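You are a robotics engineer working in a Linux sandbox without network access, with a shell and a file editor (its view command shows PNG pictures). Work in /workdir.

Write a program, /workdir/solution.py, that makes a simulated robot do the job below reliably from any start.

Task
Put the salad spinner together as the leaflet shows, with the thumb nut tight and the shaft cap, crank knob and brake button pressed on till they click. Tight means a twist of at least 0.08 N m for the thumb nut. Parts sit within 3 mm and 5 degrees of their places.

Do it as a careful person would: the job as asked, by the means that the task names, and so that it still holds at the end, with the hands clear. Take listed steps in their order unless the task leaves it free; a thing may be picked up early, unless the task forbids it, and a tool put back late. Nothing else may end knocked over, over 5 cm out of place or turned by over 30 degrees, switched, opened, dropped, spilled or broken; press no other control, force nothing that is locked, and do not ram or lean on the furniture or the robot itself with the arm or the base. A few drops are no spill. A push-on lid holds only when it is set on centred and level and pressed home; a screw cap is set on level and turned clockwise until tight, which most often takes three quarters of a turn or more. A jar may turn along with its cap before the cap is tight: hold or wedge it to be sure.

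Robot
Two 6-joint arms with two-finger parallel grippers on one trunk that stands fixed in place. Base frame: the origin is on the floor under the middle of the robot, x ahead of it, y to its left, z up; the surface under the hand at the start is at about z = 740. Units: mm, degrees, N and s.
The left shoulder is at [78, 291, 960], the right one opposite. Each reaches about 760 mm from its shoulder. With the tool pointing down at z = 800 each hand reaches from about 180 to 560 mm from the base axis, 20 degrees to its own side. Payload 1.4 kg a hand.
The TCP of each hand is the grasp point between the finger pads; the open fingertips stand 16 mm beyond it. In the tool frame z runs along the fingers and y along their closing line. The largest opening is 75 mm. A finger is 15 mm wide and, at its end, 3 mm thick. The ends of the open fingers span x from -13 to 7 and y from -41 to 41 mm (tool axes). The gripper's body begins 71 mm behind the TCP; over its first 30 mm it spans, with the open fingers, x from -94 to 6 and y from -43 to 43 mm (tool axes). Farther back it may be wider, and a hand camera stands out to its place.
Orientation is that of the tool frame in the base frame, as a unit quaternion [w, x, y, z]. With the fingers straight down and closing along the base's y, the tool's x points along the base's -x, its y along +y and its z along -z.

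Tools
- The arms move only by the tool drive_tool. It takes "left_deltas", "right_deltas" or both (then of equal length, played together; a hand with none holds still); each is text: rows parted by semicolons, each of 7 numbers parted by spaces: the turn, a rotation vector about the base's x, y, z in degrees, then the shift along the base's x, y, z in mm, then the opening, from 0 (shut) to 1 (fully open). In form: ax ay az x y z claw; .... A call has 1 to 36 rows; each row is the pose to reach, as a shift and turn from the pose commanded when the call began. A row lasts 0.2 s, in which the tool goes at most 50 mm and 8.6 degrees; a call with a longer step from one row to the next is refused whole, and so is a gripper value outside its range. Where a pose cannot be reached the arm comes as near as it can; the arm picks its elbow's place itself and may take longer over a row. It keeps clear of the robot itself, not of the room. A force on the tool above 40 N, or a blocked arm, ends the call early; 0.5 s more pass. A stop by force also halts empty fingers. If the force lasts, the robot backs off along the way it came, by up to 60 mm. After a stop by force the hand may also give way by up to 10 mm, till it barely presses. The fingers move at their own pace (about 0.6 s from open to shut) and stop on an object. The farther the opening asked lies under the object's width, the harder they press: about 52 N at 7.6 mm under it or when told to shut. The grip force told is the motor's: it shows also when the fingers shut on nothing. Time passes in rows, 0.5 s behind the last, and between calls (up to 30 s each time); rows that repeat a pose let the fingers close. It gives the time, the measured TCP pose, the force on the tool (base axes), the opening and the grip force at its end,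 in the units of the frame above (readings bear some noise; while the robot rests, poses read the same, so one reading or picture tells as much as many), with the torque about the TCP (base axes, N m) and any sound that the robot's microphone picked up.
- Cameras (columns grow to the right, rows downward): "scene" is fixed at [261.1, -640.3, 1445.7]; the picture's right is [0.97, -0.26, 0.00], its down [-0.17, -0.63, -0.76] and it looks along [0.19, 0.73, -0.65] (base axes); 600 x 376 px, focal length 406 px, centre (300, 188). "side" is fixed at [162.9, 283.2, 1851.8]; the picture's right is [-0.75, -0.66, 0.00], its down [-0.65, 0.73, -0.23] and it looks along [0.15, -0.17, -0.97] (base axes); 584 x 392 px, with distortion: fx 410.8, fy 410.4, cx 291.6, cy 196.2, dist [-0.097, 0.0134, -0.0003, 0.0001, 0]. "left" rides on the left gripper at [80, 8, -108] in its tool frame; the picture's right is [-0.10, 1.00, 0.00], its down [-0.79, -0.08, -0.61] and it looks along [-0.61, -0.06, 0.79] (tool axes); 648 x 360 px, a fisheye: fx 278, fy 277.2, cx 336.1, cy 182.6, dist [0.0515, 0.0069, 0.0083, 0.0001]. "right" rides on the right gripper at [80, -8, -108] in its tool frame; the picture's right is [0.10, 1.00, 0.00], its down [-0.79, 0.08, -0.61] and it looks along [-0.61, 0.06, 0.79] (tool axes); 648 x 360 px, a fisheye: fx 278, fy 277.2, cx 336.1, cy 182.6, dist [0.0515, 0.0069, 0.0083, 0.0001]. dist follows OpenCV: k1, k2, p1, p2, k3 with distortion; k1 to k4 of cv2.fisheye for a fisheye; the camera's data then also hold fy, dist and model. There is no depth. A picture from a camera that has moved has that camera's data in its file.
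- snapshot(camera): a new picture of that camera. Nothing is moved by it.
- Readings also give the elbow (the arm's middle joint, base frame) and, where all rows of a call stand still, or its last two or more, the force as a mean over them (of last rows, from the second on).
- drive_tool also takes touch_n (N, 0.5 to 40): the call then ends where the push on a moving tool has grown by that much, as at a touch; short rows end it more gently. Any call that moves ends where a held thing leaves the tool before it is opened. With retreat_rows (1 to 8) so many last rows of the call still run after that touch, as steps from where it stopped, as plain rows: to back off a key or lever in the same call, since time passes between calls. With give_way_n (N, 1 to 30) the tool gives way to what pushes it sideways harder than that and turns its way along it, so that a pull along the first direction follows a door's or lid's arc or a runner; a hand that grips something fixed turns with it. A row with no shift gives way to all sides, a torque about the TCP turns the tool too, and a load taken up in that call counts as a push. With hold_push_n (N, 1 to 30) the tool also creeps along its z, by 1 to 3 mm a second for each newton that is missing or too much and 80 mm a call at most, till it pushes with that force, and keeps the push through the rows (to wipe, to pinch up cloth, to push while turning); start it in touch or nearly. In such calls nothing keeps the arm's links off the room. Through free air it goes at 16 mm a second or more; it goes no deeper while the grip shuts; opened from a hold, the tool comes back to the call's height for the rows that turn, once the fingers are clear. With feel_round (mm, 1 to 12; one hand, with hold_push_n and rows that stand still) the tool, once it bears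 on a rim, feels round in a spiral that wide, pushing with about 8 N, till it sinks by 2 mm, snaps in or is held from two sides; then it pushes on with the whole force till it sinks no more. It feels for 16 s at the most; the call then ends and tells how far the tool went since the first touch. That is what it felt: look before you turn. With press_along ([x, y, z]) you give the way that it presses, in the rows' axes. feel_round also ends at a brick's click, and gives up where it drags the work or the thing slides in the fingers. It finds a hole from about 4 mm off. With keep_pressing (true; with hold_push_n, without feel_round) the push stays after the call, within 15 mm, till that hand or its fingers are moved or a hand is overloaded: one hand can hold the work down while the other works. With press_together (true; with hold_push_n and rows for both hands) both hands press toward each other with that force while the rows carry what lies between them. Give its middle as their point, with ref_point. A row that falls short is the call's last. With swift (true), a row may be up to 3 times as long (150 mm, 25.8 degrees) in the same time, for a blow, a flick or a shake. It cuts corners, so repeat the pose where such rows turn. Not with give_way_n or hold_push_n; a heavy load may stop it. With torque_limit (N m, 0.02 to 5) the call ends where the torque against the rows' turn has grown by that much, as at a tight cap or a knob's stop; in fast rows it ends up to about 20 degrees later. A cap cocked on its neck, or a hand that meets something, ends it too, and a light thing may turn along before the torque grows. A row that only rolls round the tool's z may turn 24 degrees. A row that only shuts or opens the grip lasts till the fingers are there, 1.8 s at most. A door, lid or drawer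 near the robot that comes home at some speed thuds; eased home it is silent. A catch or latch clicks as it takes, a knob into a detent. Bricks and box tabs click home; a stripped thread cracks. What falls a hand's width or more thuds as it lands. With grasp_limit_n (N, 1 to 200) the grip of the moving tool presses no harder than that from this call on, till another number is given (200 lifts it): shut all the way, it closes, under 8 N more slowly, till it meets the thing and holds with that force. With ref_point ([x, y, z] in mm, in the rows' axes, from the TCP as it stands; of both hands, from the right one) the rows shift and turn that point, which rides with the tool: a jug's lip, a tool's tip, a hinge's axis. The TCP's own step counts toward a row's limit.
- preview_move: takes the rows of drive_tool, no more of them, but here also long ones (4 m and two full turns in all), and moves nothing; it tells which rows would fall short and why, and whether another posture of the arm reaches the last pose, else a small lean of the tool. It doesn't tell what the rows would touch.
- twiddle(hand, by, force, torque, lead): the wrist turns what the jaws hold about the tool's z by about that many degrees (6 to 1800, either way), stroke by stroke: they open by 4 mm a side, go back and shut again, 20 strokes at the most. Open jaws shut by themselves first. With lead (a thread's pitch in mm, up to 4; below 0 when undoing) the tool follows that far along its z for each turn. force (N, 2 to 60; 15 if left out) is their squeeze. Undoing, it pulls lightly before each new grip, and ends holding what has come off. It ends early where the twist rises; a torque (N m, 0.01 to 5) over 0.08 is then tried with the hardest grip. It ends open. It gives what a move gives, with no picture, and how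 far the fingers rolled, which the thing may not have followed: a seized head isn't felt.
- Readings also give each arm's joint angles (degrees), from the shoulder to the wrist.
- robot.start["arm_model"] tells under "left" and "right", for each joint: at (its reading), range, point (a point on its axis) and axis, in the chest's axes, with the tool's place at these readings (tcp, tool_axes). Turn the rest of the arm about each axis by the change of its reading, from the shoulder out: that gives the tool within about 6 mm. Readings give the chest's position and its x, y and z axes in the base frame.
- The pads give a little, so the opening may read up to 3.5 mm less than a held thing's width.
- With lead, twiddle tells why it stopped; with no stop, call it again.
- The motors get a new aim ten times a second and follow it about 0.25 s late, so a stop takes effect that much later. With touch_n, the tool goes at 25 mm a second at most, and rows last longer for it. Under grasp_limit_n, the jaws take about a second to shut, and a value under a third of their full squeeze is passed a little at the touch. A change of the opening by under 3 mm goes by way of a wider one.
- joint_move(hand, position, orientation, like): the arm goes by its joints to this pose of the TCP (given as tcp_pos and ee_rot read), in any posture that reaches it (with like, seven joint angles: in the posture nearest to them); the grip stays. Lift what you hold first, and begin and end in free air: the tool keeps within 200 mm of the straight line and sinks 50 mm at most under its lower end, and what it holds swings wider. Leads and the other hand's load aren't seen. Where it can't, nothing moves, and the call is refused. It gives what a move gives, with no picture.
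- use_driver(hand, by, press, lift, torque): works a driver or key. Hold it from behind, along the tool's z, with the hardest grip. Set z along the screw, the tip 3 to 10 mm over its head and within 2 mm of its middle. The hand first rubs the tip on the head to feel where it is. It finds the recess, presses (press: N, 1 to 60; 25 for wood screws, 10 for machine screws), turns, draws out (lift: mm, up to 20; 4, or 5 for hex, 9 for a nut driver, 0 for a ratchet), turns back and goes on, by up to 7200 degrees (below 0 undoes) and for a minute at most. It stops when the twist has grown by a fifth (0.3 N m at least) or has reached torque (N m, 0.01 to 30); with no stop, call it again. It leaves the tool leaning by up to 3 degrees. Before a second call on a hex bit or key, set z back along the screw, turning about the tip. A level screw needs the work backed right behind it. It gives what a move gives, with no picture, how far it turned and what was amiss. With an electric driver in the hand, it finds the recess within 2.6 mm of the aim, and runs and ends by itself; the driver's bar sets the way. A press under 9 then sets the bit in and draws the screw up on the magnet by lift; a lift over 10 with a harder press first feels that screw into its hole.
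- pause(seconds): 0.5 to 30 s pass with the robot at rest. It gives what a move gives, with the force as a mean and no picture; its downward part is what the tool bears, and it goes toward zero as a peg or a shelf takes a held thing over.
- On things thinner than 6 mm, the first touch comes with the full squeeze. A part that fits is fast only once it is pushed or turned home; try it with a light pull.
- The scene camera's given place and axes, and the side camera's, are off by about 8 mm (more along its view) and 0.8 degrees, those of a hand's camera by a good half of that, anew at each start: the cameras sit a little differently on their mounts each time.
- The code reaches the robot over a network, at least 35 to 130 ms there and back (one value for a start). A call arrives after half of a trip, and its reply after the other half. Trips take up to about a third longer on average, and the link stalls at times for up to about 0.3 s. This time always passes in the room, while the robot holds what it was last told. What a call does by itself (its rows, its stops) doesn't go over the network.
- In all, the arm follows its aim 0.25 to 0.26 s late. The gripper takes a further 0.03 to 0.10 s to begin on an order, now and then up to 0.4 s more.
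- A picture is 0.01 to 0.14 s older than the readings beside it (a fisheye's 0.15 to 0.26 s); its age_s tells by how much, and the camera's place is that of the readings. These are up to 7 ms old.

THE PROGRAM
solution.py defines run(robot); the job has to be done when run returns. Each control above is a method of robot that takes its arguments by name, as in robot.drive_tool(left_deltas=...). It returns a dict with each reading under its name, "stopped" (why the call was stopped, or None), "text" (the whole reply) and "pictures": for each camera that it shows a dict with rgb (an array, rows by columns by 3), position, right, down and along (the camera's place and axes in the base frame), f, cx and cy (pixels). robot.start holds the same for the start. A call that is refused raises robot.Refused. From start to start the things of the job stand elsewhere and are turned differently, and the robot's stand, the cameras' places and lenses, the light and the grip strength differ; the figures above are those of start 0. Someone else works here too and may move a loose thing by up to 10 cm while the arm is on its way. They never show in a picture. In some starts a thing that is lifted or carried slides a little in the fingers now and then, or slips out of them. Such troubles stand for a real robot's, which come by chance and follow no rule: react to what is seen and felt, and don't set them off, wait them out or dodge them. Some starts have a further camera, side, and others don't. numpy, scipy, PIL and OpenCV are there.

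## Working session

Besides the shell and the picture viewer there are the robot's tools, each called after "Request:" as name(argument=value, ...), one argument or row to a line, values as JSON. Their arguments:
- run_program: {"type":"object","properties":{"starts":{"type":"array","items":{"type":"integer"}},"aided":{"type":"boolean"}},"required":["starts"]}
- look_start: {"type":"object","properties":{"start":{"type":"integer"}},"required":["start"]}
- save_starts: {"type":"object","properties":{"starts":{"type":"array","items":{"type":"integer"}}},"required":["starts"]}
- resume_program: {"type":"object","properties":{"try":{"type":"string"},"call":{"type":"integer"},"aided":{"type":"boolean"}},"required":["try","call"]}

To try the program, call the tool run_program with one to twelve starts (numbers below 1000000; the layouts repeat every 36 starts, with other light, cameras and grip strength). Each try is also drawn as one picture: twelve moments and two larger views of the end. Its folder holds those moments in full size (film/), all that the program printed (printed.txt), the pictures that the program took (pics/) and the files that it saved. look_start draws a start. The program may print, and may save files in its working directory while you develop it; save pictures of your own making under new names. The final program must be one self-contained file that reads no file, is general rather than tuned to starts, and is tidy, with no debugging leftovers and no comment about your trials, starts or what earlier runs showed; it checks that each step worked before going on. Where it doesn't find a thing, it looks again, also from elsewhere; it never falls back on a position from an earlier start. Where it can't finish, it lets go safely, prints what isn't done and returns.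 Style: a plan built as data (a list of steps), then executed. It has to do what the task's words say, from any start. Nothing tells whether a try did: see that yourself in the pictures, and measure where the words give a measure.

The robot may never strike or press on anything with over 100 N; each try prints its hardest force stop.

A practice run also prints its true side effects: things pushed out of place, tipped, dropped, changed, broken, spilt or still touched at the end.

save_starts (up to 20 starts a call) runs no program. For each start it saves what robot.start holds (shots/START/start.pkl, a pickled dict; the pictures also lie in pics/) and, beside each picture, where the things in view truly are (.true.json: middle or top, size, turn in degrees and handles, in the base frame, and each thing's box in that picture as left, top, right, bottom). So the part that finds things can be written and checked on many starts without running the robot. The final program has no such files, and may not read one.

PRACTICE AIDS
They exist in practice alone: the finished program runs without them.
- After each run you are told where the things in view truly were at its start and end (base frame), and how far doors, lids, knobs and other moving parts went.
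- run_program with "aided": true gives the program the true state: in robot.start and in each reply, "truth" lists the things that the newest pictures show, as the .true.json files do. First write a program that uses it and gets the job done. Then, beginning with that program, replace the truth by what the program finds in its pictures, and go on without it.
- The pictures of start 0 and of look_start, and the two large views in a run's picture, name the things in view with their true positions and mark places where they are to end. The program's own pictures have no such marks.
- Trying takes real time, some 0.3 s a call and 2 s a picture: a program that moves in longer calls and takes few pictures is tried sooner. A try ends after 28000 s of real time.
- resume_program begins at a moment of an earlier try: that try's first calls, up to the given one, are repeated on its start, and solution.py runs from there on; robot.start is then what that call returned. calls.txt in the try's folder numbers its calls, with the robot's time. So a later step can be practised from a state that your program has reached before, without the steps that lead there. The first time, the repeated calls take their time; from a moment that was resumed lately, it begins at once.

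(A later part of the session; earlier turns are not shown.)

```bash
cd /workdir; cat src/p7*.py
```

```text
# ---------------------------------------------------------------- the job

@dataclass(frozen=True)
class Step:
    """A part goes to a seat on its host. It first touches entry mm above that and waits at hover mm."""
    part: str
    host: str
    seat: tuple
    entry: float
    hover: float
    finish: str

    @property
    def distance(self):
        """From how far to look at it."""
        return 260 if self.part in LARGE else 200


PLAN = [
    Step('basket', 'bowl', (0, 0, 8.4), 12, 45, 'set'),
    Step('disc', 'bowl', (0, 0, 77), 7, 28, 'set'),
    Step('lid', 'bowl', (0, 0, 87), 8, 42, 'set'),
    Step('gear', 'disc', (0, 0, 21.5), 20.5, 28, 'key'),
    Step('cap', 'disc', (0, 0, 34), 8, 16, 'click'),
    Step('wheel', 'lid', (*STUD, 12), 31, 39, 'mesh'),
    Step('nut', 'lid', (*STUD, 33), 10, 18, 'screw'),
    Step('knob', 'wheel', (*CRANK_PIN, 11), 13, 21, 'click'),
    Step('button', 'lid', (*PEG, 11.2), 8, 16, 'click'),
]
ATTEMPTS = 12
ON_PIN = 7  # mm; a part that is down and no farther than this from its seat cannot stand beside its pin
CLICK_FORCES, CLICK_SHARES = (14, 19, 26), (.2, .4, .6, .8, 1, 1, 1, 1, .75, .5, .3, .15, .06)
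TURNING = Site((0, 0, 10), 24, 26, room=11, brush=1)
TWISTS = [(6, .2), (9, .25)]  # push and torque limit: to run the nut down, and to tighten it
PARK = (200, 500, 1000, 50, 0)
SURVEYS = [[(250, 380, 980, 10, 0), (350, 420, 980, -40, 10), (470, 260, 960, -10, 25), (380, 120, 985, 30, 8),
            (340, 50, 980, -40, 18)],
           [(330, 480, 990, 30, 10), (400, 330, 1000, 0, 15), (260, 200, 980, -25, 0), (430, 60, 980, -20, 30)]]


def stand(side, x, y, z, yaw, pitch):
    way = 1 if side == 'left' else -1
    return pose((x, y * way, z), tool_axes(yaw * way, pitch))


class Moved(Trouble):
    """The seat has left its place."""

    def __init__(self):
        super().__init__('the seat is not where it was')


class Builder:
    """Carries out the plan."""

    def __init__(self, robot):
        self.world, readings = World(), dict(robot.start)
        self.arms = [Arm(robot, self.world, side, readings) for side in SIDES]
        self.first_pictures, self.surveys, self.taken_from = robot.start['pictures'], cycle(SURVEYS), None
        self.unsure, self.close_ups, self.tried, self.decoys = set(SMALL), {}, [], []
        self.parked, self.missed = set(), set()

    # -------- moving and looking

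    def other(self, arm):
        return self.arms[arm is self.arms[0]]

    def free_arms(self):
        return [arm for arm in self.arms if not arm.held]

    def frame(self, name):
        body = self.world.bodies[name]
        return self.arms[SIDES.index(body.carrier)].tool @ body.rest if body.carrier in SIDES else self.world.frame(name)

    def travel(self, arm, goal, opening=FULL_OPENING, alone=True):
        if alone:
            self.park(self.other(arm))
        self.parked.discard(arm)
        load = carry(self.world.bodies[arm.held].rest, SKIN[arm.held]) if arm.held else np.zeros((0, 3))
        opening = 0 if arm.held else opening
        path = Room(arm, self.other(arm)).route(goal, max(arm.width, opening), load)
        arm.opening, arm.trim = opening, np.zeros(6)
        arm.follow(path, TRAVEL_PACE)

    def park(self, arm):
        if arm not in self.parked:
            self.travel(arm, stand(arm.side, *PARK), alone=False)
            self.parked.add(arm)

    def picture(self, arm, data=None):
        data = data or arm.call('snapshot', camera=arm.side)['pictures'][arm.side]
        stances = self.world.note({a.side: Stance(a.side, a.chain, a.read, a.width) for a in self.arms})
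        return Picture(data, arm.side, stances, arm.mount, self.world.gains[arm.side])

    def survey(self):
        pictures = []
        for arm, place in product(self.free_arms(), next(self.surveys)):
            self.travel(arm, stand(arm.side, *place))
            pictures.append(self.picture(arm))
        return pictures

    def get_bearings(self):
        world, pictures = self.world, [self.picture(arm, self.first_pictures[arm.side]) for arm in self.arms]
        for _ in range(3):
            pictures += self.survey()
            before = world.belief.copy()
            try:
                fit = world.calibrate(pictures)
                break
            except Trouble:
                world.belief, world.bodies, pictures = before, {}, pictures[-10:]
        else:
            raise Trouble('the large parts were not found')
        self.unsure |= {name for name, least in zip(LARGE, (.72, .72, .55, .55)) if fit.share(name) < least}
        for name in SMALL:
            score, foot = world.search(name, pictures)[0]
            if score > .3:
                fit = world.choose(name, pictures, world.rests(name, foot)[:1], reach=6)[0]
                world.put(name, world.frame(name) @ nudge(fit.belief[name]), [3, 3, .3, .3, .3, 0])

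    def glance(self, point, distance, earlier=(), elevation=55, along=0 * Z):
        """A picture of a point from the arm that gets the best view of it."""
        eyes = [self.world.sight(picture).eye for picture in earlier]
        views = [(*Room(arm).view(point, distance, elevation, eyes, along), arm) for arm in self.free_arms()]
        cost, goal, arm = min(views, key=lambda view: view[0] + 3 * (view[2] in self.parked))
        if not np.isfinite(cost):
            raise Trouble('there is no room for a look')
        self.travel(arm, goal)
        return self.picture(arm)

    def watch(self, arm, point, distance, ahead):
        """Brings the other arm where it sees a point from the side; returns the arms that see it."""
        watcher = self.other(arm)
        cost, goal = Room(watcher, arm, ahead=ahead).view(point, distance, 30, [carry(arm.tool, EYE)])
        if np.isfinite(cost):
            try:
                self.travel(watcher, goal, alone=False)
                return [arm, watcher]
            except Trouble:
                self.park(watcher)
        return [arm]

    def update(self, pictures, without=(), doubted=None):
        """Fits what is known to new pictures. Things that have left their places are sought nearby."""
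        world = self.world
        names = [name for name in world.bodies if name not in without and not {name, world.root(name)} & self.unsure]
        fingers = [(arm.side, way) for arm in self.arms for way in FINGERS if not arm.held]
        guesses = [(doubted, np.r_[shift, 0, 0, 0]) for shift in ring(3, 4)] if doubted else []
        if 'lid' in names and world.root('lid') == 'bowl' and world.belief.spread('lid')[5] > 1.8:
            guesses += [('lid', np.r_[np.zeros(5), yaw]) for yaw in (-14, -7, 7, 14)]
        guesses += [guess for name in TOOTHED if name in names and world.belief.spread(name)[5] > 4
                    for guess in phases(name)]
        fit = world.fit(pictures, names + fingers, guesses=guesses)
        if fit.evidence(*names) > 60 and fit.share(*names) < .6:
            wide = world.refit(pictures, names + fingers)
            fit = wide if wide.share(*names) > fit.share(*names) + .1 else fit
        gone = [name for name in names if name in COLOUR
                and fit.refutes(world.group(name), name in LARGE, .13 if name in self.missed else .22)]
        self.missed.update(gone)
        if gone:
            fit = world.fit(pictures, [name for name in names if world.root(name) not in gone] + fingers)
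        world.accept(fit)
        for name in gone:
            self.unsure.add(name)
            self.seek(self.top() if name == 'bowl' else name, pictures)
        return fit

    def need_bowl(self):
        if 'bowl' in self.unsure:
            raise Moved

    def top(self):
        """The uppermost large part of what has been built."""
        return next(name for name in LARGE if self.world.root(name) == 'bowl')

    def seek(self, name, pictures, anywhere=False):
        """Looks for a thing round its last place, and takes note if it has moved. Tells whether it was seen."""
        world = self.world
        known = name in world.bodies
        found = world.search(name, pictures, None if anywhere or not known else world.middle(name))
        score, foot = next(((score, foot) for score, foot in found
                            if all(norm(foot - decoy) > 20 for decoy in self.decoys)), (0, None))
        if score < {'bowl': .2}.get(name, .3 if name in LARGE else .45):
            return False
        root, way = (world.root(name), norm((foot - world.middle(name))[:2])) if known else (name, np.inf)
        if way > 4 + SHAPES[name].radius / (1.8 if name == 'basket' else 2.5):
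            world.put(root, pose(foot, world.frame(root)[:3, :3] if root == 'bowl' else np.eye(3)), [8, 8, .3, .2, .2, 0])
            self.unsure.add(root)
        if way > 20 + SHAPES[name].radius / 2.5:
            self.close_ups[root] = []
        return True

    def locate(self, name):
        """Looks at a loose part, or at what has been built, from several sides until its pose is certain."""
        world, self.close_ups[name] = self.world, []
        seen = self.top() if name == 'bowl' else name
        self.unsure.add(name)
        distance, misses, recent = 240 if name in LARGE else 175, 0, []
        try:
            for _ in range(9):
                if name not in world.bodies or misses > 1:
                    pictures, misses = self.survey(), 0
                    self.update(pictures)
                    if not self.seek(seen, pictures, anywhere=True):
                        break
                picture = self.glance(world.middle(seen), 290 if misses else distance, self.close_ups[name] or recent)
                self.update([picture])
                recent = recent[-2:] + [picture]
                if not (self.seek(seen, recent) or self.seek(seen, [picture])):
                    misses += 1
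                    continue
                pictures = self.close_ups[name] = self.close_ups[name][-2:] + [picture]
                if len(pictures) > 1 and self.identify(name, seen, pictures):
                    self.unsure.discard(name)
                    return self.make_sure(name, pictures)
                misses += len(pictures) > 2
        finally:
            self.decoys = []
        raise Trouble(f'the {name} was not found')

    def make_sure(self, name, pictures):
        """Looks from further sides until the wheel's pin, or which end of a part has the hole, is plain to see."""
        world = self.world
        while world.root(name) not in self.unsure and not self.tell_ends(name, pictures) and len(pictures) < 5:
            axis = world.frame(name)[:3, 2]
            elevation = 75 if abs(axis[2]) > .5 else 40
            pictures = self.close_ups[name] = pictures + [self.glance(world.middle(name), 165, pictures, elevation, axis)]
            world.belief.loosen(name, 5 * np.eye(6)[5] * (name == 'wheel'))
            self.update(pictures[-1:])

    def identify(self, name, seen, pictures):
        """Works out how a thing lies; tells whether the pictures leave no doubt."""
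        world, before = self.world, self.world.bodies[name]
        foot = world.search(seen, pictures, world.middle(seen), 40)[0][1]
        places = [foot, *(foot + ring(22, 4) if seen == 'basket' else ())]
        if name in LARGE:
            places.append(np.r_[before.rest[:2, 3], foot[2]])
        if name == 'bowl':
            options = [(pose(place, before.rest[:3, :3]), [10, 10, .3, .2, .2, 0], 0) for place in places]
            if seen == 'lid':
                world.bodies[name] = Body(None, options[0][0])
                world.turn_to('lid', world.find_handle(pictures, world.frame('lid')))
                world.belief.loosen('lid', 8 * np.eye(6)[5])
        else:
            options = [option for place in places for option in world.rests(name, place)]
            if name == 'lid':
                options = [(world.find_handle(pictures, rest), *others) for rest, *others in options]
        fit, lead = world.choose(name, pictures, options, reach=24 if name in LARGE else 10, along={seen} - {name})
        if fit.share(seen) < (.35 if name in LARGE else .45) or (lead < .08 and len(pictures) < 3):
            world.bodies[name] = before
            self.decoys += [foot] if name in SMALL and fit.share(seen) < .3 else []
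            return False
        world.accept(fit)
        return True

    def tell_ends(self, name, pictures):
        """Settles what the outline leaves open: the wheel's turn, or which end is the top. Tells whether it is plain."""
        world = self.world
        if name == 'wheel':
            return world.find_pin(pictures) >= 3
        if name == 'gear' and world.frame(name)[:3, 2] @ [-.3, 0, 1] < 0:
            world.turn_over(name)
        return name not in HOLE or world.find_hole(name, pictures) >= .8

    # -------- taking and setting down

    def goals(self, step):
        """The poses in which a part may end, and what speaks against each."""
        yaws = np.arange(0, 360, 15) + 7
        goals = self.world.frame(step.host) @ pose(step.seat, about(Z, yaws))
        spots = {'lid': ((STUD, 1), (PEG, .3)), 'wheel': ((CRANK_PIN, .3),)}.get(step.part, ())
        costs = 2 * goals[:, 0, 0] * (step.part == 'wheel')  # behind the nut, its pin is hard to see
        for spot, weight in spots:
            stretch = np.min([norm((carry(goals, [[*spot, 0]])[:, 0] - arm.chain.base)[:, :2]) for arm in self.arms], 0)
            costs += weight * (np.maximum(stretch - 470, 0) / 32) ** 2
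        return goals, costs - costs.min()

    def choose_move(self, step):
        """The next move for a part, and whether it ends on the seat."""
        planner, frame = Planner(self.arms, step.part, self.tried), self.world.frame(step.part)
        goals, costs = self.goals(step)
        direct = planner.direct(frame, goals, costs, step.hover)
        if direct and direct.cost < 22:
            return direct, True
        detour = planner.by_way_of(frame, goals, costs, step.hover)
        if direct and (not detour or direct.cost < detour.cost + 4):
            return direct, True
        if not detour:
            raise Trouble(f'the {step.part} cannot be gripped')
        return detour, False

    def aim_anew(self, step):
        """The best way to the seat with the part as it is held."""
        last, (goals, costs) = self.tried[-1], self.goals(step)
        grasps = np.array([inverse(self.world.bodies[step.part].rest)] * len(goals))
        move = Room(last.arm).best(last.site, costs, grasps, goals, (0, step.hover), 0)
        if not move:
            raise Trouble(f'the {step.part} has to be taken another way')
        return move

    def take(self, name, move):
        world, arm, site = self.world, move.arm, move.site
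        self.tried.append(move)
        planned = world.frame(name)
        skin, spot = carry(planned, SKIN[name]), carry(planned, site.point)
        lift = skin[norm((skin - spot)[:, :2]) < 45, 2].max() + 14 - spot[2]
        self.travel(arm, shifted(planned @ move.grasp, Z * lift), site.width + site.room)
< truncated lines 308-375 >
...se(axes=about(Z, wrapped(line + 180 - (.5 - phase) * pitch - heading(seat[:3, 0]), pitch)))
        return seat

    def above_seat(self, step):
        return (self.frame(step.part) - self.seat(step))[2, 3]

    def beside_seat(self, step):
        return norm((self.frame(step.part) - self.seat(step))[:2, 3])

    def jostled(self):
        """Allows for what a touch may have done to the things built so far."""
        for name, spread in (('bowl', [1, 1, 0, 0, 0, 0]), ('lid', [.2, .2, .1, .1, .1, 2]),
                             ('gear', [0, 0, 0, 0, 0, 5]), ('wheel', [0, 0, 0, 0, 0, 5])):
            if name in self.world.bodies and self.world.root(name) == 'bowl':
                self.world.belief.loosen(name, spread)

    def see_in_hand(self, step, pictures):
        """Finds the held part and its host in pictures."""
        world, name = self.world, step.part
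        self.update(pictures, [name])
        self.need_bowl()
        if step.host == 'wheel':
            world.find_pin(pictures)
        world.belief.loosen(name, [.4, .4, .4, .7, .7, min(SHAPES[name].period, 2)])
        fit = world.fit(pictures, [name])
        if fit.share(name) < .47:
            body, changes = world.bodies[name], [(0, 0 * Z), *product((-12, 12, -25, 25), [0 * Z])]
            changes += product([0], (-5 * X, 5 * X, -5 * Z, 5 * Z))
            options = [(shifted(spun(body.rest, np.array(self.tried[-1].site.tip), about(Y, swing)), slide),
                        [3, 3, 3, *[5 if swing else 3] * 2, SHAPES[name].twist], .08 * bool(swing))
                       for swing, slide in changes]
            options.append((body.rest, world.belief.spread(name), -.08))
            fit = world.choose(name, pictures, options, body.carrier)[0]
        if fit.share(name) < .3:
            raise Trouble(f'the {name} does not sit in the hand as it should')
        world.accept(fit)

    def approach(self, step, move):
        """Brings the held part over its seat, higher than all that is built; returns the arms that see it."""
        world, arm = self.world, move.arm
        seated = move.goal @ inverse(world.bodies[step.part].rest)
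        top = max(carry(world.frame(name), SKIN[name])[:, 2].max() for name in world.group('bowl'))
        path = Room(arm).climb(shifted(seated, Z * step.hover), seated[2, 3] + top + 20 - move.goal[2, 3])
        self.travel(arm, arm.tool_at(path[-1]))
        point = np.r_[move.goal[:2, 3], max(move.goal[2, 3] + step.hover, BOARD_TOP + 100)]
        return self.watch(arm, point, step.distance, [path[0]])

    def line_up(self, step, move, eyes):
        """Brings the held part right over its seat; returns the tool's pose there."""
        arm, tolerance = move.arm, 1. if step.finish == 'set' else .55
        for again in range(5):
            self.see_in_hand(step, [self.picture(eye) for eye in eyes])
            if norm((self.seat(step) - move.goal)[:2, 3]) > 16:
                raise Moved
            target = shifted(self.seat(step), Z * step.hover) @ inverse(self.world.bodies[step.part].rest)
            miss = self.beside_seat(step)
            skew = norm(turn_of(target[:3, :3] @ arm.tool[:3, :3].T))
            if again and miss < tolerance and skew < 1.5:
                break
            if not Room(arm).admits(shifted(target, np.outer((0, -step.hover), Z)), arm.held_width + RELEASE_ROOM):
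                raise Trouble(f'the {step.part} has turned in the hand')
            arm.settle(target, tolerance)
            if again and miss < 2 and skew < 3:
                break
        return target

    def has_clicked(self, step):
        return step.finish == 'click' and step.part in self.world.clicked

    def sink(self, arm, step, hover):
        """Lowers the part until it bears, turning it to and fro where it stands on a key or on teeth."""
        free = step.hover - step.entry - 2
        arm.glide(shifted(hover, -Z * free), -free)
        self.jostled()
        arm.press(3, rows=8 + round(step.entry / 3))
        for sweep in {'key': (35, -70, 70, -70), 'mesh': (6, -12, 12, -12)}.get(step.finish, ()):
            if self.above_seat(step) > 3 and self.beside_seat(step) < ON_PIN:
                arm.press(3, path=arm.swing(self.frame(step.part)[:3, 3], sweep))
        highest = step.entry - 2 if step.finish in ('click', 'screw') else 3
        down = -5 < self.above_seat(step) < highest and self.beside_seat(step) < ON_PIN
        arm.relax()
        if step.finish == 'click':
            down = self.has_clicked(step) or (down and self.click(arm, step))
        if not down:
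            arm.rise(step.hover - self.above_seat(step))
        return down

    def click(self, arm, step):
        """Presses ever harder until the part has clicked."""
        for force in CLICK_FORCES:
            arm.bear_down(force, CLICK_SHARES)
            if self.has_clicked(step) or self.beside_seat(step) > ON_PIN:
                break
        return self.has_clicked(step)

    def mount(self, step, move):
        arm, eyes = move.arm, self.approach(step, move)
        if not any(self.sink(arm, step, self.line_up(step, move, eyes)) for _ in range(3)):
            raise Trouble(f'the {step.part} does not go on')
        for _ in range(3):
            arm.set_fingers(arm.held_width + RELEASE_ROOM)
            if step.finish != 'click' or self.has_clicked(step):
                break
            arm.set_fingers(0)
            self.click(arm, step)
        self.let_go(arm, 45, step.host)
        self.check(step, [self.picture(eye) for eye in eyes], 1)

    def check(self, step, pictures, doubt):
        """Finds a part at its seat in pictures. If it sits as it should, it counts with its host from then on."""
        world, name, twist = self.world, step.part, SHAPES[step.part].twist
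        self.update(pictures, [name])
        self.need_bowl()
        seat, before = inverse(world.frame(step.host)) @ self.seat(step), world.bodies[name]
        options = [(seat @ pose(Z * lift), [*[1.6 * doubt] * 5, twist], 0) for lift in (0, THREAD_CAUGHT, step.entry)]
        fit = world.choose(name, pictures, options, step.host, reach=4 * doubt)[0]
        off = inverse(seat) @ world.bodies[name].rest @ nudge(fit.belief[name])
        if step.finish == 'click':
            seated = self.has_clicked(step) and not fit.refutes([name], False)
        else:
            seated = (fit.share(name) > .3 and norm(off[:2, 3]) < (2.5 if name in LARGE else ON_PIN)
                      and off[2, 3] < (THREAD_CAUGHT + 1.8 if step.finish == 'screw' else 2.2) and tilt_of(off[:3, 2]) < 4)
        if seated:
            world.accept(fit)
            world.put(name, seat @ pose(off[:3, 3] * Z * (step.finish == 'screw'), about(Z, heading(off[:3, 0]))),
                      [.5, .5, .5 if step.finish == 'screw' else .12, .2, .2, twist / 5], step.host)
            self.unsure.discard(name)
        elif doubt == 1:
            world.bodies[name] = before
        else:
            world.put(name, world.frame(step.host) @ seat @ off, [1, 1, 1, 2, 2, twist / 2])
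            world.clicked.discard(name)
            if fit.share(name) > .45:
                self.unsure.discard(name)

    def look_at_seat(self, step):
        """Has a closer look where a part was last known to be at its seat."""
        world, name, seat = self.world, step.part, self.seat(step)
        if self.carrier(name) == step.host or norm((world.frame(name) - seat)[:2, 3]) < 20 + SHAPES[name].radius / 2:
            world.bodies[name] = Body(step.host, inverse(world.frame(step.host)) @ seat)
            pictures = self.close_ups[name] = [self.glance(seat[:3, 3], step.distance)]
            pictures.append(self.glance(seat[:3, 3], step.distance, pictures))
            if name == 'lid':
                world.turn_to(name, world.find_handle(pictures, world.frame(name)))
            self.check(step, pictures, 6 if name in LARGE else 3)

    def stroke(self, arm, sweep, push, torque):
        """Takes the nut, turns it along a sweep and lets go. Returns the turn, and whether the nut held against it."""
        world = self.world
        nut, lid = world.frame('nut')[:3, 3], world.frame('lid')
        arm.circle(shifted(sweep, nut), 0)
        if norm(arm.tool[:3, 3] - nut - sweep[0, :3, 3]) > 9:
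            raise Trouble('the hand does not get to the nut')
        arm.set_fingers(0, grasp_limit_n=TURNING.force)
        if abs(arm.width - TURNING.width) > 4:
            arm.set_fingers(TURNING.width + TURNING.room)
            self.unsure.add('nut')
            raise Trouble('the fingers missed the nut')
        start = arm.tool
        stopped = arm.press(push, path=arm.swing(nut, -STROKE_STEP * (len(sweep) - 1)), torque_limit=torque)['stopped']
        change = arm.tool @ inverse(start)
        turned = (45 - heading(change[:3, 0])) % 360 - 45
        arm.set_fingers(TURNING.width + TURNING.room)
        world.bodies['lid'].rest = world.bodies['lid'].rest @ pose(axes=about(Z, wrapped(
            heading(carry(change, nut) - lid[:3, 3]) - heading(nut - lid[:3, 3]))))
        self.jostled()
        return turned, bool(stopped) and 'blocked' not in stopped

    def tighten(self, step):
        """Screws the nut down stroke by stroke, until it has reached its seat and twice held against the twist."""
        world, name = self.world, step.part
        seat, nut = self.seat(step), world.frame(name)[:3, 3]
        _, sweep, arm = min(((*Room(arm, without=[name]).strokes(seat, TURNING), arm) for arm in self.arms),
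                            key=lambda option: option[0])
        if sweep is None:
            raise Trouble('there is no room to turn the nut')
        door = arm.chain.margin(arm.joints_for(shifted(sweep, nut + 30 * Z))).argmax()
        self.travel(arm, shifted(sweep[door], nut + 24 * Z), TURNING.width + TURNING.room)
        self.update([self.picture(arm)])
        self.need_bowl()
        nut = world.frame(name)[:3, 3]
        arm.settle(shifted(sweep[door], nut + 24 * Z), 1)
        arm.glide(shifted(sweep[door], nut), -24)
        holds, total = 0, 0
        try:
            while holds < 2:
                lid, nut = world.frame('lid'), world.frame(name)[:3, 3]
                turned, stopped = self.stroke(arm, sweep, *TWISTS[holds])
                total += max(turned, 30)
                drop = min(turned / 360 * THREAD_PITCH, max(self.above_seat(step), 0))
                world.bodies[name].rest = shifted(world.bodies[name].rest, -Z * drop)
                world.belief.loosen(name, [0, 0, .15, 0, 0, 0])
                fit = self.update([self.picture(arm)])
                dragged = wrapped(heading(lid[:3, 0]) - heading(world.frame('lid')[:3, 0]))
                self.need_bowl()
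                if total > 10 * 360 or (fit.refutes([name], False) and not stopped):
                    self.unsure.add(name)
                    raise Trouble('the nut does not go down')
                holds = holds + 1 if (stopped or dragged > 4) and self.above_seat(step) < 1.3 else 0
        finally:
            arm.circle(shifted(sweep, nut if 'bowl' in self.unsure else world.frame(name)[:3, 3]), door)
            arm.rise(45)

    def recover(self):
        """Frees the hands after a mishap."""
        for arm in self.arms:
            arm.aim = None
            if arm.held and arm.held in self.world.clicked:
                self.let_go(arm, 45)
            elif arm.held and arm.width < arm.held_width - 5:
                name, frame = arm.held, self.frame(arm.held)
                arm.held, arm.opening = None, arm.held_width + RELEASE_ROOM
                below = np.r_[frame[:2, 3], self.world.ground(frame[:3, 3], name)]
                self.world.put(name, pose(below, between(frame[:3, 2], Z) @ frame[:3, :3]), [8, 8, 1, 1, 1, 0])
                self.unsure.add(name)
                arm.rise(30)
            elif arm.held:
                if 'bowl' in self.unsure:
                    with suppress(Trouble):
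                        self.locate('bowl')
                planner, frame = Planner([arm], arm.held, []), self.frame(arm.held)
                grasp, site = inverse(self.world.bodies[arm.held].rest), self.tried[-1].site
                pitch = np.degrees(np.arctan2(-grasp[2, 0], -grasp[2, 2]))
                holds = [(planner.rooms[0], site, np.zeros(1), grasp[None], np.array([pitch]))]
                move = cheapest(planner.set_down(holds, spot) for _, spot in planner.free_spots(frame, 5))
                try:
                    self.set_down(arm, move.goal if move else shifted(self.taken_from, Z))
                except NoWay:
                    self.lower(arm)

    def carrier(self, name):
        return self.world.bodies[name].carrier if name in self.world.bodies else None

    def advance(self, step):
        """Takes a step as far as one grasp allows."""
        name = step.part
        if 'bowl' in self.unsure:
            self.locate('bowl')
        if step.host == 'wheel' and self.carrier(name) is None:
            self.make_sure('wheel', [])
        if name in self.unsure and name in self.world.bodies:
            self.look_at_seat(step)
        if name in self.unsure:
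            self.locate(name)
        self.need_bowl()
        if self.carrier(name) in SIDES:
            self.mount(step, self.aim_anew(step))
        elif self.carrier(name) is None:
            move, last = self.choose_move(step)
            self.take(name, move)
            if last:
                self.mount(step, move)
            else:
                self.set_down(move.arm, move.goal)
                self.tried = []

    def carry_out(self, step):
        self.tried, self.missed, upset = [], set(), False
        for _ in range(ATTEMPTS):
            try:
                if upset:
                    self.recover()
                upset = False
                self.advance(step)
                if self.carrier(step.part) == step.host and step.part not in self.unsure:
                    return self.tighten(step) if step.finish == 'screw' else None
            except Trouble as trouble:
                upset = upset or not isinstance(trouble, Moved)
                print(f'{step.part}: {trouble}')
        raise Trouble(f'the {step.part} could not be brought home')

    def clear_hands(self):
        for action in (self.recover, *(partial(act, arm) for act in (self.lower, self.park) for arm in self.arms)):
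            try:
                action()
            except Trouble as trouble:
                print(f'While clearing the hands: {trouble}')


def run(robot):
    builder, left = Builder(robot), list(PLAN)
    try:
        builder.get_bearings()
        while left:
            builder.carry_out(left[0])
            left.pop(0)
        print('The salad spinner is put together.')
    except (Trouble, ArithmeticError, LookupError, ValueError) as trouble:
        print(f'Stopped: {trouble}. Not done:', ', '.join(step.part for step in left))
    builder.clear_hands()
```

```bash
cd /workdir; sed -n 300,382p src/p7*.py
```

```text
    def take(self, name, move):
        world, arm, site = self.world, move.arm, move.site
        self.tried.append(move)
        planned = world.frame(name)
        skin, spot = carry(planned, SKIN[name]), carry(planned, site.point)
        lift = skin[norm((skin - spot)[:, :2]) < 45, 2].max() + 14 - spot[2]
        self.travel(arm, shifted(planned @ move.grasp, Z * lift), site.width + site.room)
        world.belief.loosen(name, [1, 1, .2, 0, 0, 0])
        picture = self.picture(arm)
        share = self.update([picture], doubted=name).share(name)
        if name not in self.unsure and name in SMALL:
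            self.tell_ends(name, self.close_ups.get(name, []) + [picture])
        if {name, 'bowl'} & self.unsure:
            self.tried.pop()
        if share < .35 or name in self.unsure or norm(turn_of(world.frame(name)[:3, :3] @ planned[:3, :3].T)) > 20:
            self.unsure.add(name)
            raise Trouble(f'the {name} does not lie as it seemed')
        self.need_bowl()
        target = world.frame(name) @ move.grasp
        if not Room(arm, without=[name]).admits(target[None], site.width + site.room, site.brush / 2):
            raise Trouble(f'there is no room for the hand at the {name}')
        arm.settle(shifted(target, Z * lift), 1.2)
        arm.glide(target, -lift)
        if norm((arm.tool - target)[:3, 3]) > 5:
            arm.rise(lift)
            raise Trouble(f'the hand does not get to the {name}')
        arm.set_fingers(0, grasp_limit_n=site.force)
        self.unsure.add(name)
        if not -4.5 < arm.width - site.width < 3:
            arm.set_fingers(site.width + site.room)
            arm.rise(lift)
            raise Trouble(f'the fingers missed the {name}')
        self.taken_from = world.frame(name)
        rest = inverse(arm.tool) @ self.taken_from
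        world.put(name, shifted(rest, -Y * carry(rest, site.point)[1]),
                  [.8, .8, .8, 1.5, 1.5, min(SHAPES[name].period, 5)], arm.side)
        arm.held, arm.held_width = name, arm.width
        self.unsure.discard(name)
        arm.rise(lift + 12)

    def let_go(self, arm, lift, host=None):
        name, frame = arm.held, self.frame(arm.held)
        arm.held = None
        self.world.put(name, inverse(self.world.frame(host)) @ frame if host else frame,
                       [2, 2, 2, 3, 3, SHAPES[name].twist / 2], host)
        self.unsure.add(name)
        if not arm.opening:
            arm.set_fingers(arm.held_width + RELEASE_ROOM)
        arm.rise(lift)

    def set_down(self, arm, goal):
        target = goal @ inverse(self.world.bodies[arm.held].rest)
        self.travel(arm, shifted(target, 24 * Z))
        arm.glide(target, -24)
        self.let_go(arm, 40)

    def lower(self, arm):
        """Sets down what the hand holds, right where it is."""
        while arm.held:
            height = arm.tool[2, 3]
            arm.press(2, rows=30)
            if height - arm.tool[2, 3] < 60:
                self.let_go(arm, 30)

    # -------- mounting

    def seat(self, step):
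        """The pose on the seat that is nearest to the part's own."""
        host, axes = self.world.frame(step.host), self.frame(step.part)[:3, :3]
        seat = pose(carry(host, step.seat), between(axes[:, 2], host[:3, 2]) @ axes)
        if step.finish == 'mesh' and self.world.root(step.part) in SIDES:
            gear, pitch = self.world.frame('gear'), SHAPES['wheel'].period
            line = heading(seat[:3, 3] - gear[:3, 3])
            phase = (line - heading(gear[:3, 0])) / SHAPES['gear'].period
            seat = seat @ pose(axes=about(Z, wrapped(line + 180 - (.5 - phase) * pitch - heading(seat[:3, 0]), pitch)))
        return seat

    def above_seat(self, step):
        return (self.frame(step.part) - self.seat(step))[2, 3]

    def beside_seat(self, step):
        return norm((self.frame(step.part) - self.seat(step))[:2, 3])
```

```bash
cd /workdir; cat src/p5*.py; cat src/dev.py; cat tmp/t31.py
```

```text
# ---------------------------------------------------------------- the arms

FULL_OPENING = 75.
LAG = np.array([.18, .45, .3, .2, .2, .2])
PRELOAD = np.array([.9, 1.3, 1.3, 1.1, 1., 1.])
STIFFNESS = np.array([80., 80, 80, 10, 10, 10])  # N m a radian
TRAVEL_PACE, FINE_PACE = 10., 4.5  # degrees a row; faster, the shoulder, the elbow and the wrist overshoot
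MOST_BEND = 7.2  # degrees; with a joint much farther from its command, the arm counts as blocked


class Slip(Trouble):
    """A held part has left the fingers."""


class Arm:
    """One arm. Joint angles are as read; tool poses are true ones, by what the world believes."""

    def __init__(self, robot, world, side, readings):
        self.robot, self.world, self.side, self.readings = robot, world, side, readings
        self.chain = Chain(readings['arm_model'][side], readings['chest position'])
        self.aim, self.opening, self.held, self.held_width = self.read, FULL_OPENING, None, 0.
        self.lead, self.trim = np.zeros(6), np.zeros(6)
        camera = readings['pictures'][side]
        axes = Rotation.from_matrix(np.array([camera['right'], camera['down'], camera['along']]).T).as_matrix()
        self.mount = inverse(self.read) @ pose(camera['position'], axes)

    @property
    def read(self):
        axes = Rotation.from_quat(np.roll(self.readings[self.side + '_ee_rot'], -1)).as_matrix()
        return pose(self.readings[self.side + '_tcp_pos'], axes)

    @property
    def joints(self):
        return self.chain.joints(self.read)

    @property
    def width(self):
        return self.readings[self.side + '_width']

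    @property
    def tool(self):
        return self.tool_at(self.joints)

    def errors(self, joints):
        belief, last = self.world.belief, self.world.stances.get(self.side)
        errors = belief[self.side, 'zero'] + belief[self.side, 'sag'] * self.chain.weight_torques(joints)
        if last is None:
            return errors
        return errors + belief[last.stray] * np.exp(-norm(joints - last.joints) / STRAY_RANGE)[..., None]

    def tool_at(self, joints):
        return shifted(self.chain.tool(joints + self.errors(joints)), self.world.belief[self.side, 'base'])

    def joints_for(self, tool, rough=False):
        true = self.chain.joints(shifted(tool, -self.world.belief[self.side, 'base']))
        guess = true - self.world.belief[self.side, 'zero']
        return guess if rough else true - self.errors(guess)

    def within_reach(self, tools):
        """The joint path through poses, as far as the arm reaches them."""
        path = self.joints_for(tools)
        return path[np.minimum.accumulate(self.chain.margin(path)) > -2]

    def outward(self, place):
        return heading(place - self.chain.base)

    def call(self, control, **arguments):
        try:
            reply = getattr(self.robot, control)(**arguments)
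        except self.robot.Refused as refusal:
            raise Trouble(f'the robot refused a move: {refusal}') from None
        self.readings.update(reply)
        for sound in re.findall('snap|click|pop', str(reply.get('heard'))):
            (self.world.clicked.discard if sound == 'pop' else self.world.clicked.add)(self.held)
        if self.held and self.opening == 0 and self.width < self.held_width - 5:
            self.aim = None
            raise Slip(f'the {self.held} slipped out')
        return reply

    def relax(self):
        """Makes the measured pose the commanded one, which takes the load off."""
        read, self.lead, self.trim = self.read, np.zeros(6), np.zeros(6)
        self.call('joint_move', hand=self.side, position=read[:3, 3].tolist(),
                  orientation=np.roll(Rotation.from_matrix(read[:3, :3]).as_quat(), 1).tolist(),
                  like=list(self.readings[self.side + '_joint angles']))
        self.aim = read

    def drive(self, poses, origin, **options):
        rows = np.c_[turn_of(poses[:, :3, :3] @ origin[:3, :3].T), poses[:, :3, 3] - origin[:3, 3],
                     np.full(len(poses), self.opening / FULL_OPENING)]
        text = ';'.join(' '.join(f'{value:.3f}' for value in row) for row in rows)
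        self.aim = None
        return self.call('drive_tool', **{self.side + '_deltas': text}, **options)

    def rows_along(self, start, path, pace):
        """Joint angles to command from a start along a path, with the joints' friction made up for."""
        rows = [start]
        for last, goal in zip([self.joints, *path], path):
            self.lead = np.where(abs(goal - last) > .15, LAG * np.sign(goal - last), self.lead)
            way = goal + self.lead + self.trim - rows[-1]
            tools = self.chain.tool(rows[-1] + np.outer(np.linspace(0, 1, 9), way))
            effort = max(abs(way[:4]).max() / pace, 8 * norm(np.diff(tools[:, :3, 3], axis=0)).max() / 38,
                         8 * norm(turn_of(tools[1:, :3, :3] @ np.swapaxes(tools[:-1, :3, :3], 1, 2))).max() / 8.2)
            easing = .5 * (effort > 2)
            parts = np.linspace(0, 1, int((1 + easing) * effort) + 2)[1:]
            parts -= easing * np.sin(2 * np.pi * parts) / (2 * np.pi)
            rows += list(rows[-1] + np.outer(parts, way))
        return np.array(rows[1:])

    def follow(self, path, pace=FINE_PACE):
        if self.aim is None:
            self.relax()
        poses = self.chain.tool(self.rows_along(self.chain.joints(self.aim), [*path, path[-1]], pace))
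        for part in np.array_split(poses, math.ceil(len(poses) / 16)):
            if self.aim is None:
                self.relax()
            reply = self.drive(part, self.aim)
            short = 'out of reach' in reply['text']
            if reply['stopped'] or (short and norm((self.read - part[-1])[:3, 3]) > 10):
                raise Trouble(f'the {self.side} arm did not get through')
            self.aim = None if short else part[-1]

    def glide(self, target, height):
        """Goes straight up or down by a height to the target, as far as the arm reaches."""
        ways = np.linspace(-height, 0, math.ceil(abs(height) / 12) + 1)[1:]
        path = self.within_reach(shifted(target, np.outer(ways, Z)))
        if len(path):
            self.follow(path)

    def rise(self, height):
        self.glide(shifted(self.tool, Z * height), height)

    def settle(self, target, tolerance):
        """Comes to the target with every joint moving as it would on the way further down."""
        goal = self.joints_for(target)
        if self.chain.margin(goal) < -2:
            raise Trouble(f'the {self.side} arm does not reach')
        sinking = self.joints_for(shifted(target, -Z), rough=True) - self.joints_for(target, rough=True)
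        backs = np.where(sinking > -.002, 1, -1) * np.maximum(PRELOAD, np.outer(range(6, 40, 2), abs(sinking)))
        back = backs[np.argmax(self.tool_at(goal - backs)[:, 2, 3] > target[2, 3] + 5)]
        for _ in range(6):
            self.follow(goal - np.outer([1, 1, .7, .45, .25, .1, .02, 0], back))
            miss = (self.tool - target)[:3, 3]
            if norm(miss[:2]) < tolerance and abs(miss[2]) < 2:
                return
            self.trim = np.clip(self.trim + .7 * (goal - self.joints), -1.5, 1.5)

    def swing(self, centre, degrees):
        """The joint path that turns the tool about the upright through a point."""
        angles = np.linspace(0, degrees, math.ceil(abs(degrees) / 7.5) + 1)[1:]
        return self.within_reach(spun(self.tool, centre, about(Z, angles)))

    def circle(self, tools, last):
        """Goes along poses that lie round a part, from the nearest of them to the one named."""
        first = np.argmax(tools[:, :3, 1] @ self.tool[:3, 1])
        self.follow(self.joints_for(tools[np.linspace(first, last, abs(last - first) + 1).round().astype(int)]))

    def bends(self, joints, force):
        """How far the soft joints yield under a push straight down. To spare the wrist, it may lean as the hand does."""
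        points, axes, tool = self.chain.links(joints)
        tip, leans = carry(tool, [12 * Z]), np.arange(0, .56, .025)
        pushes = force * (leans[:, None] * unit((tip - points[..., 4:5, :]) * [1, 1, 0]) - Z)
        options = np.degrees(pushes @ np.swapaxes(np.cross(axes, tip - points), -1, -2) / 1000 / STIFFNESS)
        least = (np.maximum(abs(options[..., 3:]).max(-1), MOST_BEND) + leans).argmin(-1)
        bends = np.take_along_axis(options, least[..., None, None], -2)[..., 0, :]
        return bends * np.minimum(1, MOST_BEND / abs(bends).max(-1, keepdims=True))

    def bear_down(self, force, shares):
        """Pushes on what the hand bears on, with one share of a force after the other."""
        if self.aim is None:
            self.relax()
        joints = self.chain.joints(self.aim)
        poses = self.chain.tool(joints + np.outer(shares, self.bends(joints, force)))
        self.aim = None if self.drive(poses, self.aim)['stopped'] else poses[-1]

    def press(self, force, rows=10, path=(), **options):
        """Creeps down until it pushes with a force, standing still or along a path. A firm push is built up first."""
        lower = self.chain.tool(self.joints_for(shifted(self.tool, -5 * Z)))
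        down, start = unit((lower - self.read)[:3, 3]), self.joints + self.lead + self.trim
        course = np.array([start, *(self.rows_along(start, path, 1.4 * FINE_PACE)[:36] if len(path) else [start] * rows)])
        if force > 4:
            self.bear_down(force, (.35, .7, 1))
            course += self.bends(course, force)
        poses = self.chain.tool(course)
        return self.drive(poses[1:], poses[0], hold_push_n=force, press_along=down.tolist(), **options)

    def set_fingers(self, opening, **options):
        if self.aim is None:
            self.relax()
        aim, self.opening = self.aim, min(opening, FULL_OPENING)
        self.drive(aim[None], aim, **options)
        self.aim = aim




# ================================================================ development harness (not part of the final program)
import pickle, time, os, traceback, functools, glob
np.set_printoptions(precision=1, suppress=True, linewidth=220)
FULL={'bowl':'spinner bowl','basket':'spinner basket','disc':'drive disc','lid':'spinner lid','wheel':'crank wheel','gear':'small gear','cap':'shaft cap','nut':'thumb nut','knob':'crank knob','button':'brake button','board':'spinner board'}
class D:
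    log=None; n=0; truth={}; B=None; t0=time.time(); pics=0; calls=[]; sim=0; cpu=0
def L(*a):
    print('[%d %ds]'%(D.n,time.time()-D.t0),*[('%.2f'%x if isinstance(x,(float,np.floating)) else x) for x in a],file=D.log,flush=True)
def tr(n):
    t=D.truth.get(FULL[n]); return '' if t is None else 'T%s y%d t%d'%([int(x) for x in t['centre']],t['yaw'],t['tilt'])
def est(n):
    T=D.B.frame(n); return '%s E%s y%.0f t%.1f %s'%(n,carry(T,Z*SHAPES[n].height/2),heading(T[:3,0]),tilt_of(T[:3,2]),tr(n))
class Proxy:
    def __init__(s,r): s.r=r; s.start=r.start; s.Refused=r.Refused
    def __getattr__(s,name):
        def f(**kw):
            D.n+=1
            if time.time()-D.t0>MAXREAL: raise SystemError('time is up')
            try: r=getattr(s.r,name)(**kw)
            except s.r.Refused as e: L('REFUSED',name,e); raise
            for t in r.get('truth',[]): D.truth[t['name']]=t
            ex=[l for l in r['text'].split('\n') if not l.startswith(('time','left_','right_','chest','left joints','right joints','taken'))]
            if ex: L('  reply',ex)
            D.calls.append((D.n,name,kw,{k:v for k,v in r.items() if k not in('pictures','text')}))
            return r
        return f
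def wrap(cls,name,after=None,before=None):
    f=getattr(cls,name)
    @functools.wraps(f)
    def g(self,*a,**k):
        if before: before(self,*a,**k)
        r=f(self,*a,**k)
        if after: after(self,r,*a,**k)
        return r
    setattr(cls,name,g)
def draw(W,pictures,belief,tag):
    for p in pictures:
        S=W.sight(p,belief); k=2; im=(255*(cv2.resize(p.rgb,None,fx=k,fy=k,interpolation=cv2.INTER_CUBIC).clip(0,255)/255)**.8).astype(np.uint8)
        for n in list(W.bodies)+[(p.side,1),(p.side,-1)]:
            P,uv,nm,c=S.outline(n)
            if not len(P): continue
            off,w=p.edges(uv,nm,c,1.5)
            for (u,v),o,ww in zip(uv,off,w): cv2.circle(im,(int(((u+.5)*k-.5)*16),int(((v+.5)*k-.5)*16)),14,(0,255,255) if ww>.15 and abs(o)<.8 else (255,0,255),-1,cv2.LINE_AA,4)
        cv2.imwrite('o%04d_%s.jpg'%(p.n,p.side),im[...,::-1],[1,88])
def state(B):
    W=B.world
    return dict(mean=W.belief.mean.copy(),cov=W.belief.cov.copy(),at=dict(W.belief.at),bodies={n:(b.carrier,b.rest.copy()) for n,b in W.bodies.items()},count=W.count,gains=W.gains,
      stances={h:(s.read,s.width,s.stray) for h,s in W.stances.items()},unsure=set(B.unsure),clicked=set(W.clicked),parked=[a.side for a in B.parked],truth=dict(D.truth),n=D.n,
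      readings={k:v for k,v in B.arms[0].readings.items() if k!='pictures'},arms=[{k:v for k,v in a.__dict__.items() if k not in('robot','world','chain','readings')} for a in B.arms])
def restore(B,s):
    W=B.world; W.belief.mean,W.belief.cov,W.belief.at=s['mean'],s['cov'],s['at']; W.bodies={n:Body(*b) for n,b in s['bodies'].items()}; W.count=s['count']; W.gains=s['gains']
    B.arms[0].readings.update(s['readings'])
    for a,d in zip(B.arms,s['arms']): a.__dict__.update(d)
    W.stances={h:Stance(h,B.arms[SIDES.index(h)].chain,*v) for h,v in s['stances'].items()}; B.unsure=s['unsure']; W.clicked=s.get('clicked',set()); B.parked={a for a in B.arms if a.side in s['parked']}; D.truth=s['truth']; D.n=s['n']
def first(run):
    k=run.split('start')[-1]
    return pickle.load(open((glob.glob('/workdir/runs/*_start%s/first.pkl'%k)+['/workdir/shots/%s/start.pkl'%k])[0],'rb'))
def checkpoint(B,tag):
    pickle.dump(state(B),open('state_%s.pkl'%tag,'wb')); L('== checkpoint',tag,'call',D.n)
def on_picture(B,p,arm,data=None):
    p.n=D.n; D.pics+=1; raw=data or arm.readings['pictures'][arm.side]
    pickle.dump(dict(pic=raw,side=arm.side,state=state(B)),open('p%04d_%s.pkl'%(D.n,arm.side),'wb'))
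def shares(f): return ' '.join('%s:%.2f/%d'%(n if isinstance(n,str) else 'f',f.share(n),e) for n,e in f.expected.items() if e>6)
def install():
    wrap(Builder,'picture',on_picture)
    wrap(Builder,'update',lambda B,f,P,*a,**k:(L('  update',[p.side[0] for p in P],shares(f)),draw(B.world,P,None,'')))
    wrap(World,'calibrate',lambda W,f,P:(L('calibrated',shares(f)),draw(W,P,None,'')))
    wrap(World,'choose',lambda W,r,n,P,*a,**k:(L('  choose',n,r[0].share(n),'lead',r[1]),len(P)<5 and draw(W,P,r[0].belief,'')))
    wrap(World,'search',lambda W,r,n,P,*a,**k:L('  search',n,len(P),[(round(float(s),2),f.round()) for s,f in r[:2]]) if len(P)>3 or r[0][0]<.6 else None)
    wrap(World,'find_pin',lambda W,r,P:L('  pin',len(P),'lead',r,est('wheel')))
    wrap(World,'find_hole',lambda W,r,n,P:L('  hole',n,len(P),r,'axis',np.array2string(W.frame(n)[:3,2],precision=2)))
    wrap(Arm,'bear_down',lambda a,r,f,s:len(s)>4 and pr(a,a.readings,f,ff=1))
    wrap(World,'turn_over',lambda W,r,n:L('  turned over',n))
    wrap(Builder,'get_bearings',lambda B,r:[L('  ',est(n)) for n in B.world.bodies])
    wrap(Builder,'carry_out',None,lambda B,s:checkpoint(B,s.part))
    wrap(Builder,'tighten',None,lambda B,s:(checkpoint(B,'tighten'),setattr(D,'step',s)))
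    wrap(Builder,'clear_hands',None,lambda B:(L('clearing'),L(''.join(traceback.format_exception(D.exc))) if getattr(D,'exc',0) else 0))
    co=Builder.carry_out
    def guarded(B,s):
        try: return co(B,s)
        except Exception as e: D.exc=e; raise
    Builder.carry_out=guarded
    wrap(Builder,'locate',lambda B,r,n:L('located',est(n)))
    def mv(B,r,step):
        m,last=r; T=m.goal@m.grasp; P=B.world.frame(step.part)@m.grasp
        L('move',step.part,m.arm.side,'last' if last else 'relay','cost',m.cost,'site',m.site.point,'pick',m.arm.joints_for(P).round(),'pitch %.0f'%tilt_of(-P[:3,2]),'goal',m.goal[:3,3].round(),m.arm.joints_for(T).round(),'pitch %.0f tilt %.0f yaw %.0f'%(tilt_of(-T[:3,2]),tilt_of(m.goal[:3,2]),heading(m.goal[:3,0])))
    wrap(Builder,'choose_move',mv)
    wrap(Builder,'take',lambda B,r,n,m:L('took',est(n),'w',m.arm.width))
    wrap(Builder,'see_in_hand',lambda B,r,s,P:(L('  in hand',est(s.part),'miss',(B.frame(s.part)-B.seat(s))[:3,3],'|',est(s.host)),draw(B.world,P,None,'')))
    wrap(Builder,'check',lambda B,r,s,P,d:L('checked',B.carrier(s.part),est(s.part)))
    wrap(Builder,'sink',None,lambda B,a,s,h:setattr(D,'step',s))
    wrap(Arm,'settle',lambda a,r,t,tol:L('  settled',(a.tool-t)[:3,3],'trim',np.array2string(a.trim,precision=2)))
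    wrap(Arm,'set_fingers',lambda a,r,o,**k:L('  fingers',o,a.width,'tool',a.tool[:3,3]) if k and a.held is None and not getattr(D,'quiet',0) else None)
    def pr(a,r,force,rows=10,path=(),**k):
        if not getattr(D,'quiet',0): L('  press',force,k,'turn %d'%len(path) if len(path) else '','off',(D.B.frame(D.step.part)-D.B.seat(D.step))[:3,3],'F',r[a.side+'_contact_force'],'w',a.width,tr(D.step.part))
    wrap(Arm,'press',pr)
    wrap(Builder,'stroke',lambda B,r,*a:L('  stroke',*r,'above',B.above_seat(PLAN_NUT),est('nut'),est('lid'),'T',[B.arms[0].readings[h+'_torque'][2] for h in SIDES]))
    wrap(Builder,'watch',lambda B,r,a,*x:L('  watch',len(r),B.other(a).tool[:3,3],B.other(a).joints.round()))
    wrap(Room,'strokes',lambda R,r,*a:L('  strokes',R.arm.side,r[0],r[1] is not None and ((len(r[1])-1)*6,'pitch %.0f'%tilt_of(-r[1][0,:3,2]))))
    init=Trouble.__init__
    def trouble(s,*a):
        init(s,*a); L('TROUBLE',*a); D.troubles+=1
        if D.troubles>MAXT: raise RuntimeError('too many troubles')
    Trouble.__init__=trouble
final_run=run; PLAN_NUT=PLAN[6]
def run(robot):
    D.log=open('log.txt','w'); D.t0=time.time(); D.n=0; D.calls=[]; D.pics=0; D.troubles=0; D.exc=None; D.truth={t['name']:t for t in robot.start.get('truth',[])}
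    if not getattr(D,'installed',0): install(); D.installed=1
    P=Proxy(robot); init=Builder.__init__; plan=list(PLAN); bearings=Builder.get_bearings
    def start(B,r):
        D.B=B
        if RESUME:
            s=pickle.load(open('/workdir/runs/%s/state_%s.pkl'%RESUME,'rb')); P.start=first(RESUME[0]); init(B,P); restore(B,s)
        else: init(B,r); pickle.dump(r.start,open('first.pkl','wb'))
    Builder.__init__=start
    names=[s.part for s in PLAN]
    if UNTIL: del PLAN[names.index(UNTIL)+1:]
    if RESUME:
        Builder.get_bearings=lambda B:None; del PLAN[:names.index(RESUME[1] if RESUME[1] in names else 'nut')]
    PLAN[:]=[s for s in PLAN if s.part not in SKIP]
    try: (EXPERIMENT or final_run)(P)
    except Exception: traceback.print_exc(); traceback.print_exc(file=D.log)
    finally:
        Builder.__init__=init; PLAN[:]=plan; Builder.get_bearings=bearings
        pickle.dump(D.calls,open('calls.pkl','wb')); L('END pics',D.pics,'cpu',time.process_time()); print('calls',D.n,'pics',D.pics,'real %ds'%(time.time()-D.t0))
MAXREAL=3300; SKIP=(); RESUME=None; UNTIL=None; MAXT=3; EXPERIMENT=None

def odd(robot):
    B=Builder(robot); B.get_bearings()
    def mount(step,move):
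        arm=move.arm
        B.see_in_hand(step,[B.picture(arm)]); L('ODD DONE',est(step.part))
        if step is not steps[-1]: B.recover()
        raise StopIteration
    B.mount=mount
    parts=ONLY or [n for n in ('disc','lid')+SMALL if FULL[n] in D.truth and D.truth[FULL[n]]['tilt']>4 and not (n in('disc','nut') and D.truth[FULL[n]]['tilt']<100)]
    L('odd parts',parts)
    steps=[Step(n,'bowl',(0,0,100) if n in('disc','lid','gear','cap') else (-40,0,115),10,20,'set') for n in parts]
    for s in steps:
        try: B.carry_out(s)
        except Trouble as t: L('GAVE UP',t)
        except StopIteration: pass
ONLY=()

exec(open('/workdir/offl.py').read())
np.set_printoptions(precision=1,suppress=True,linewidth=220)
def dump(run,a,b,side):
    C=pickle.load(open(folder(run)+'/calls.pkl','rb'))
    for n,name,kw,r in C:
        if a<=n<=b and side+'_tcp_pos' in r:
            rows=kw.get(side+'_deltas','').split(';')
            print(n,name,r['time'],np.array(r[side+'_tcp_pos']),np.array(r[side+'_joint angles']),r[side+'_contact_force'],r[side+'_width'],len(rows),rows[-1],{k:np.round(v,2) for k,v in kw.items() if 'deltas' not in k and k not in('position','orientation','like','hand')},r.get('stopped'))
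if __name__=='__main__':
    dump('040_start78',152,160,'right')
    for run,n,side in (('040_start94',238,'left'),('040_start94',485,'left'),('040_start73',534,'right'),('040_start73',543,'right'),('040_start84',263,'left')):
        print(run); dump(run,n,n+2,side)
```

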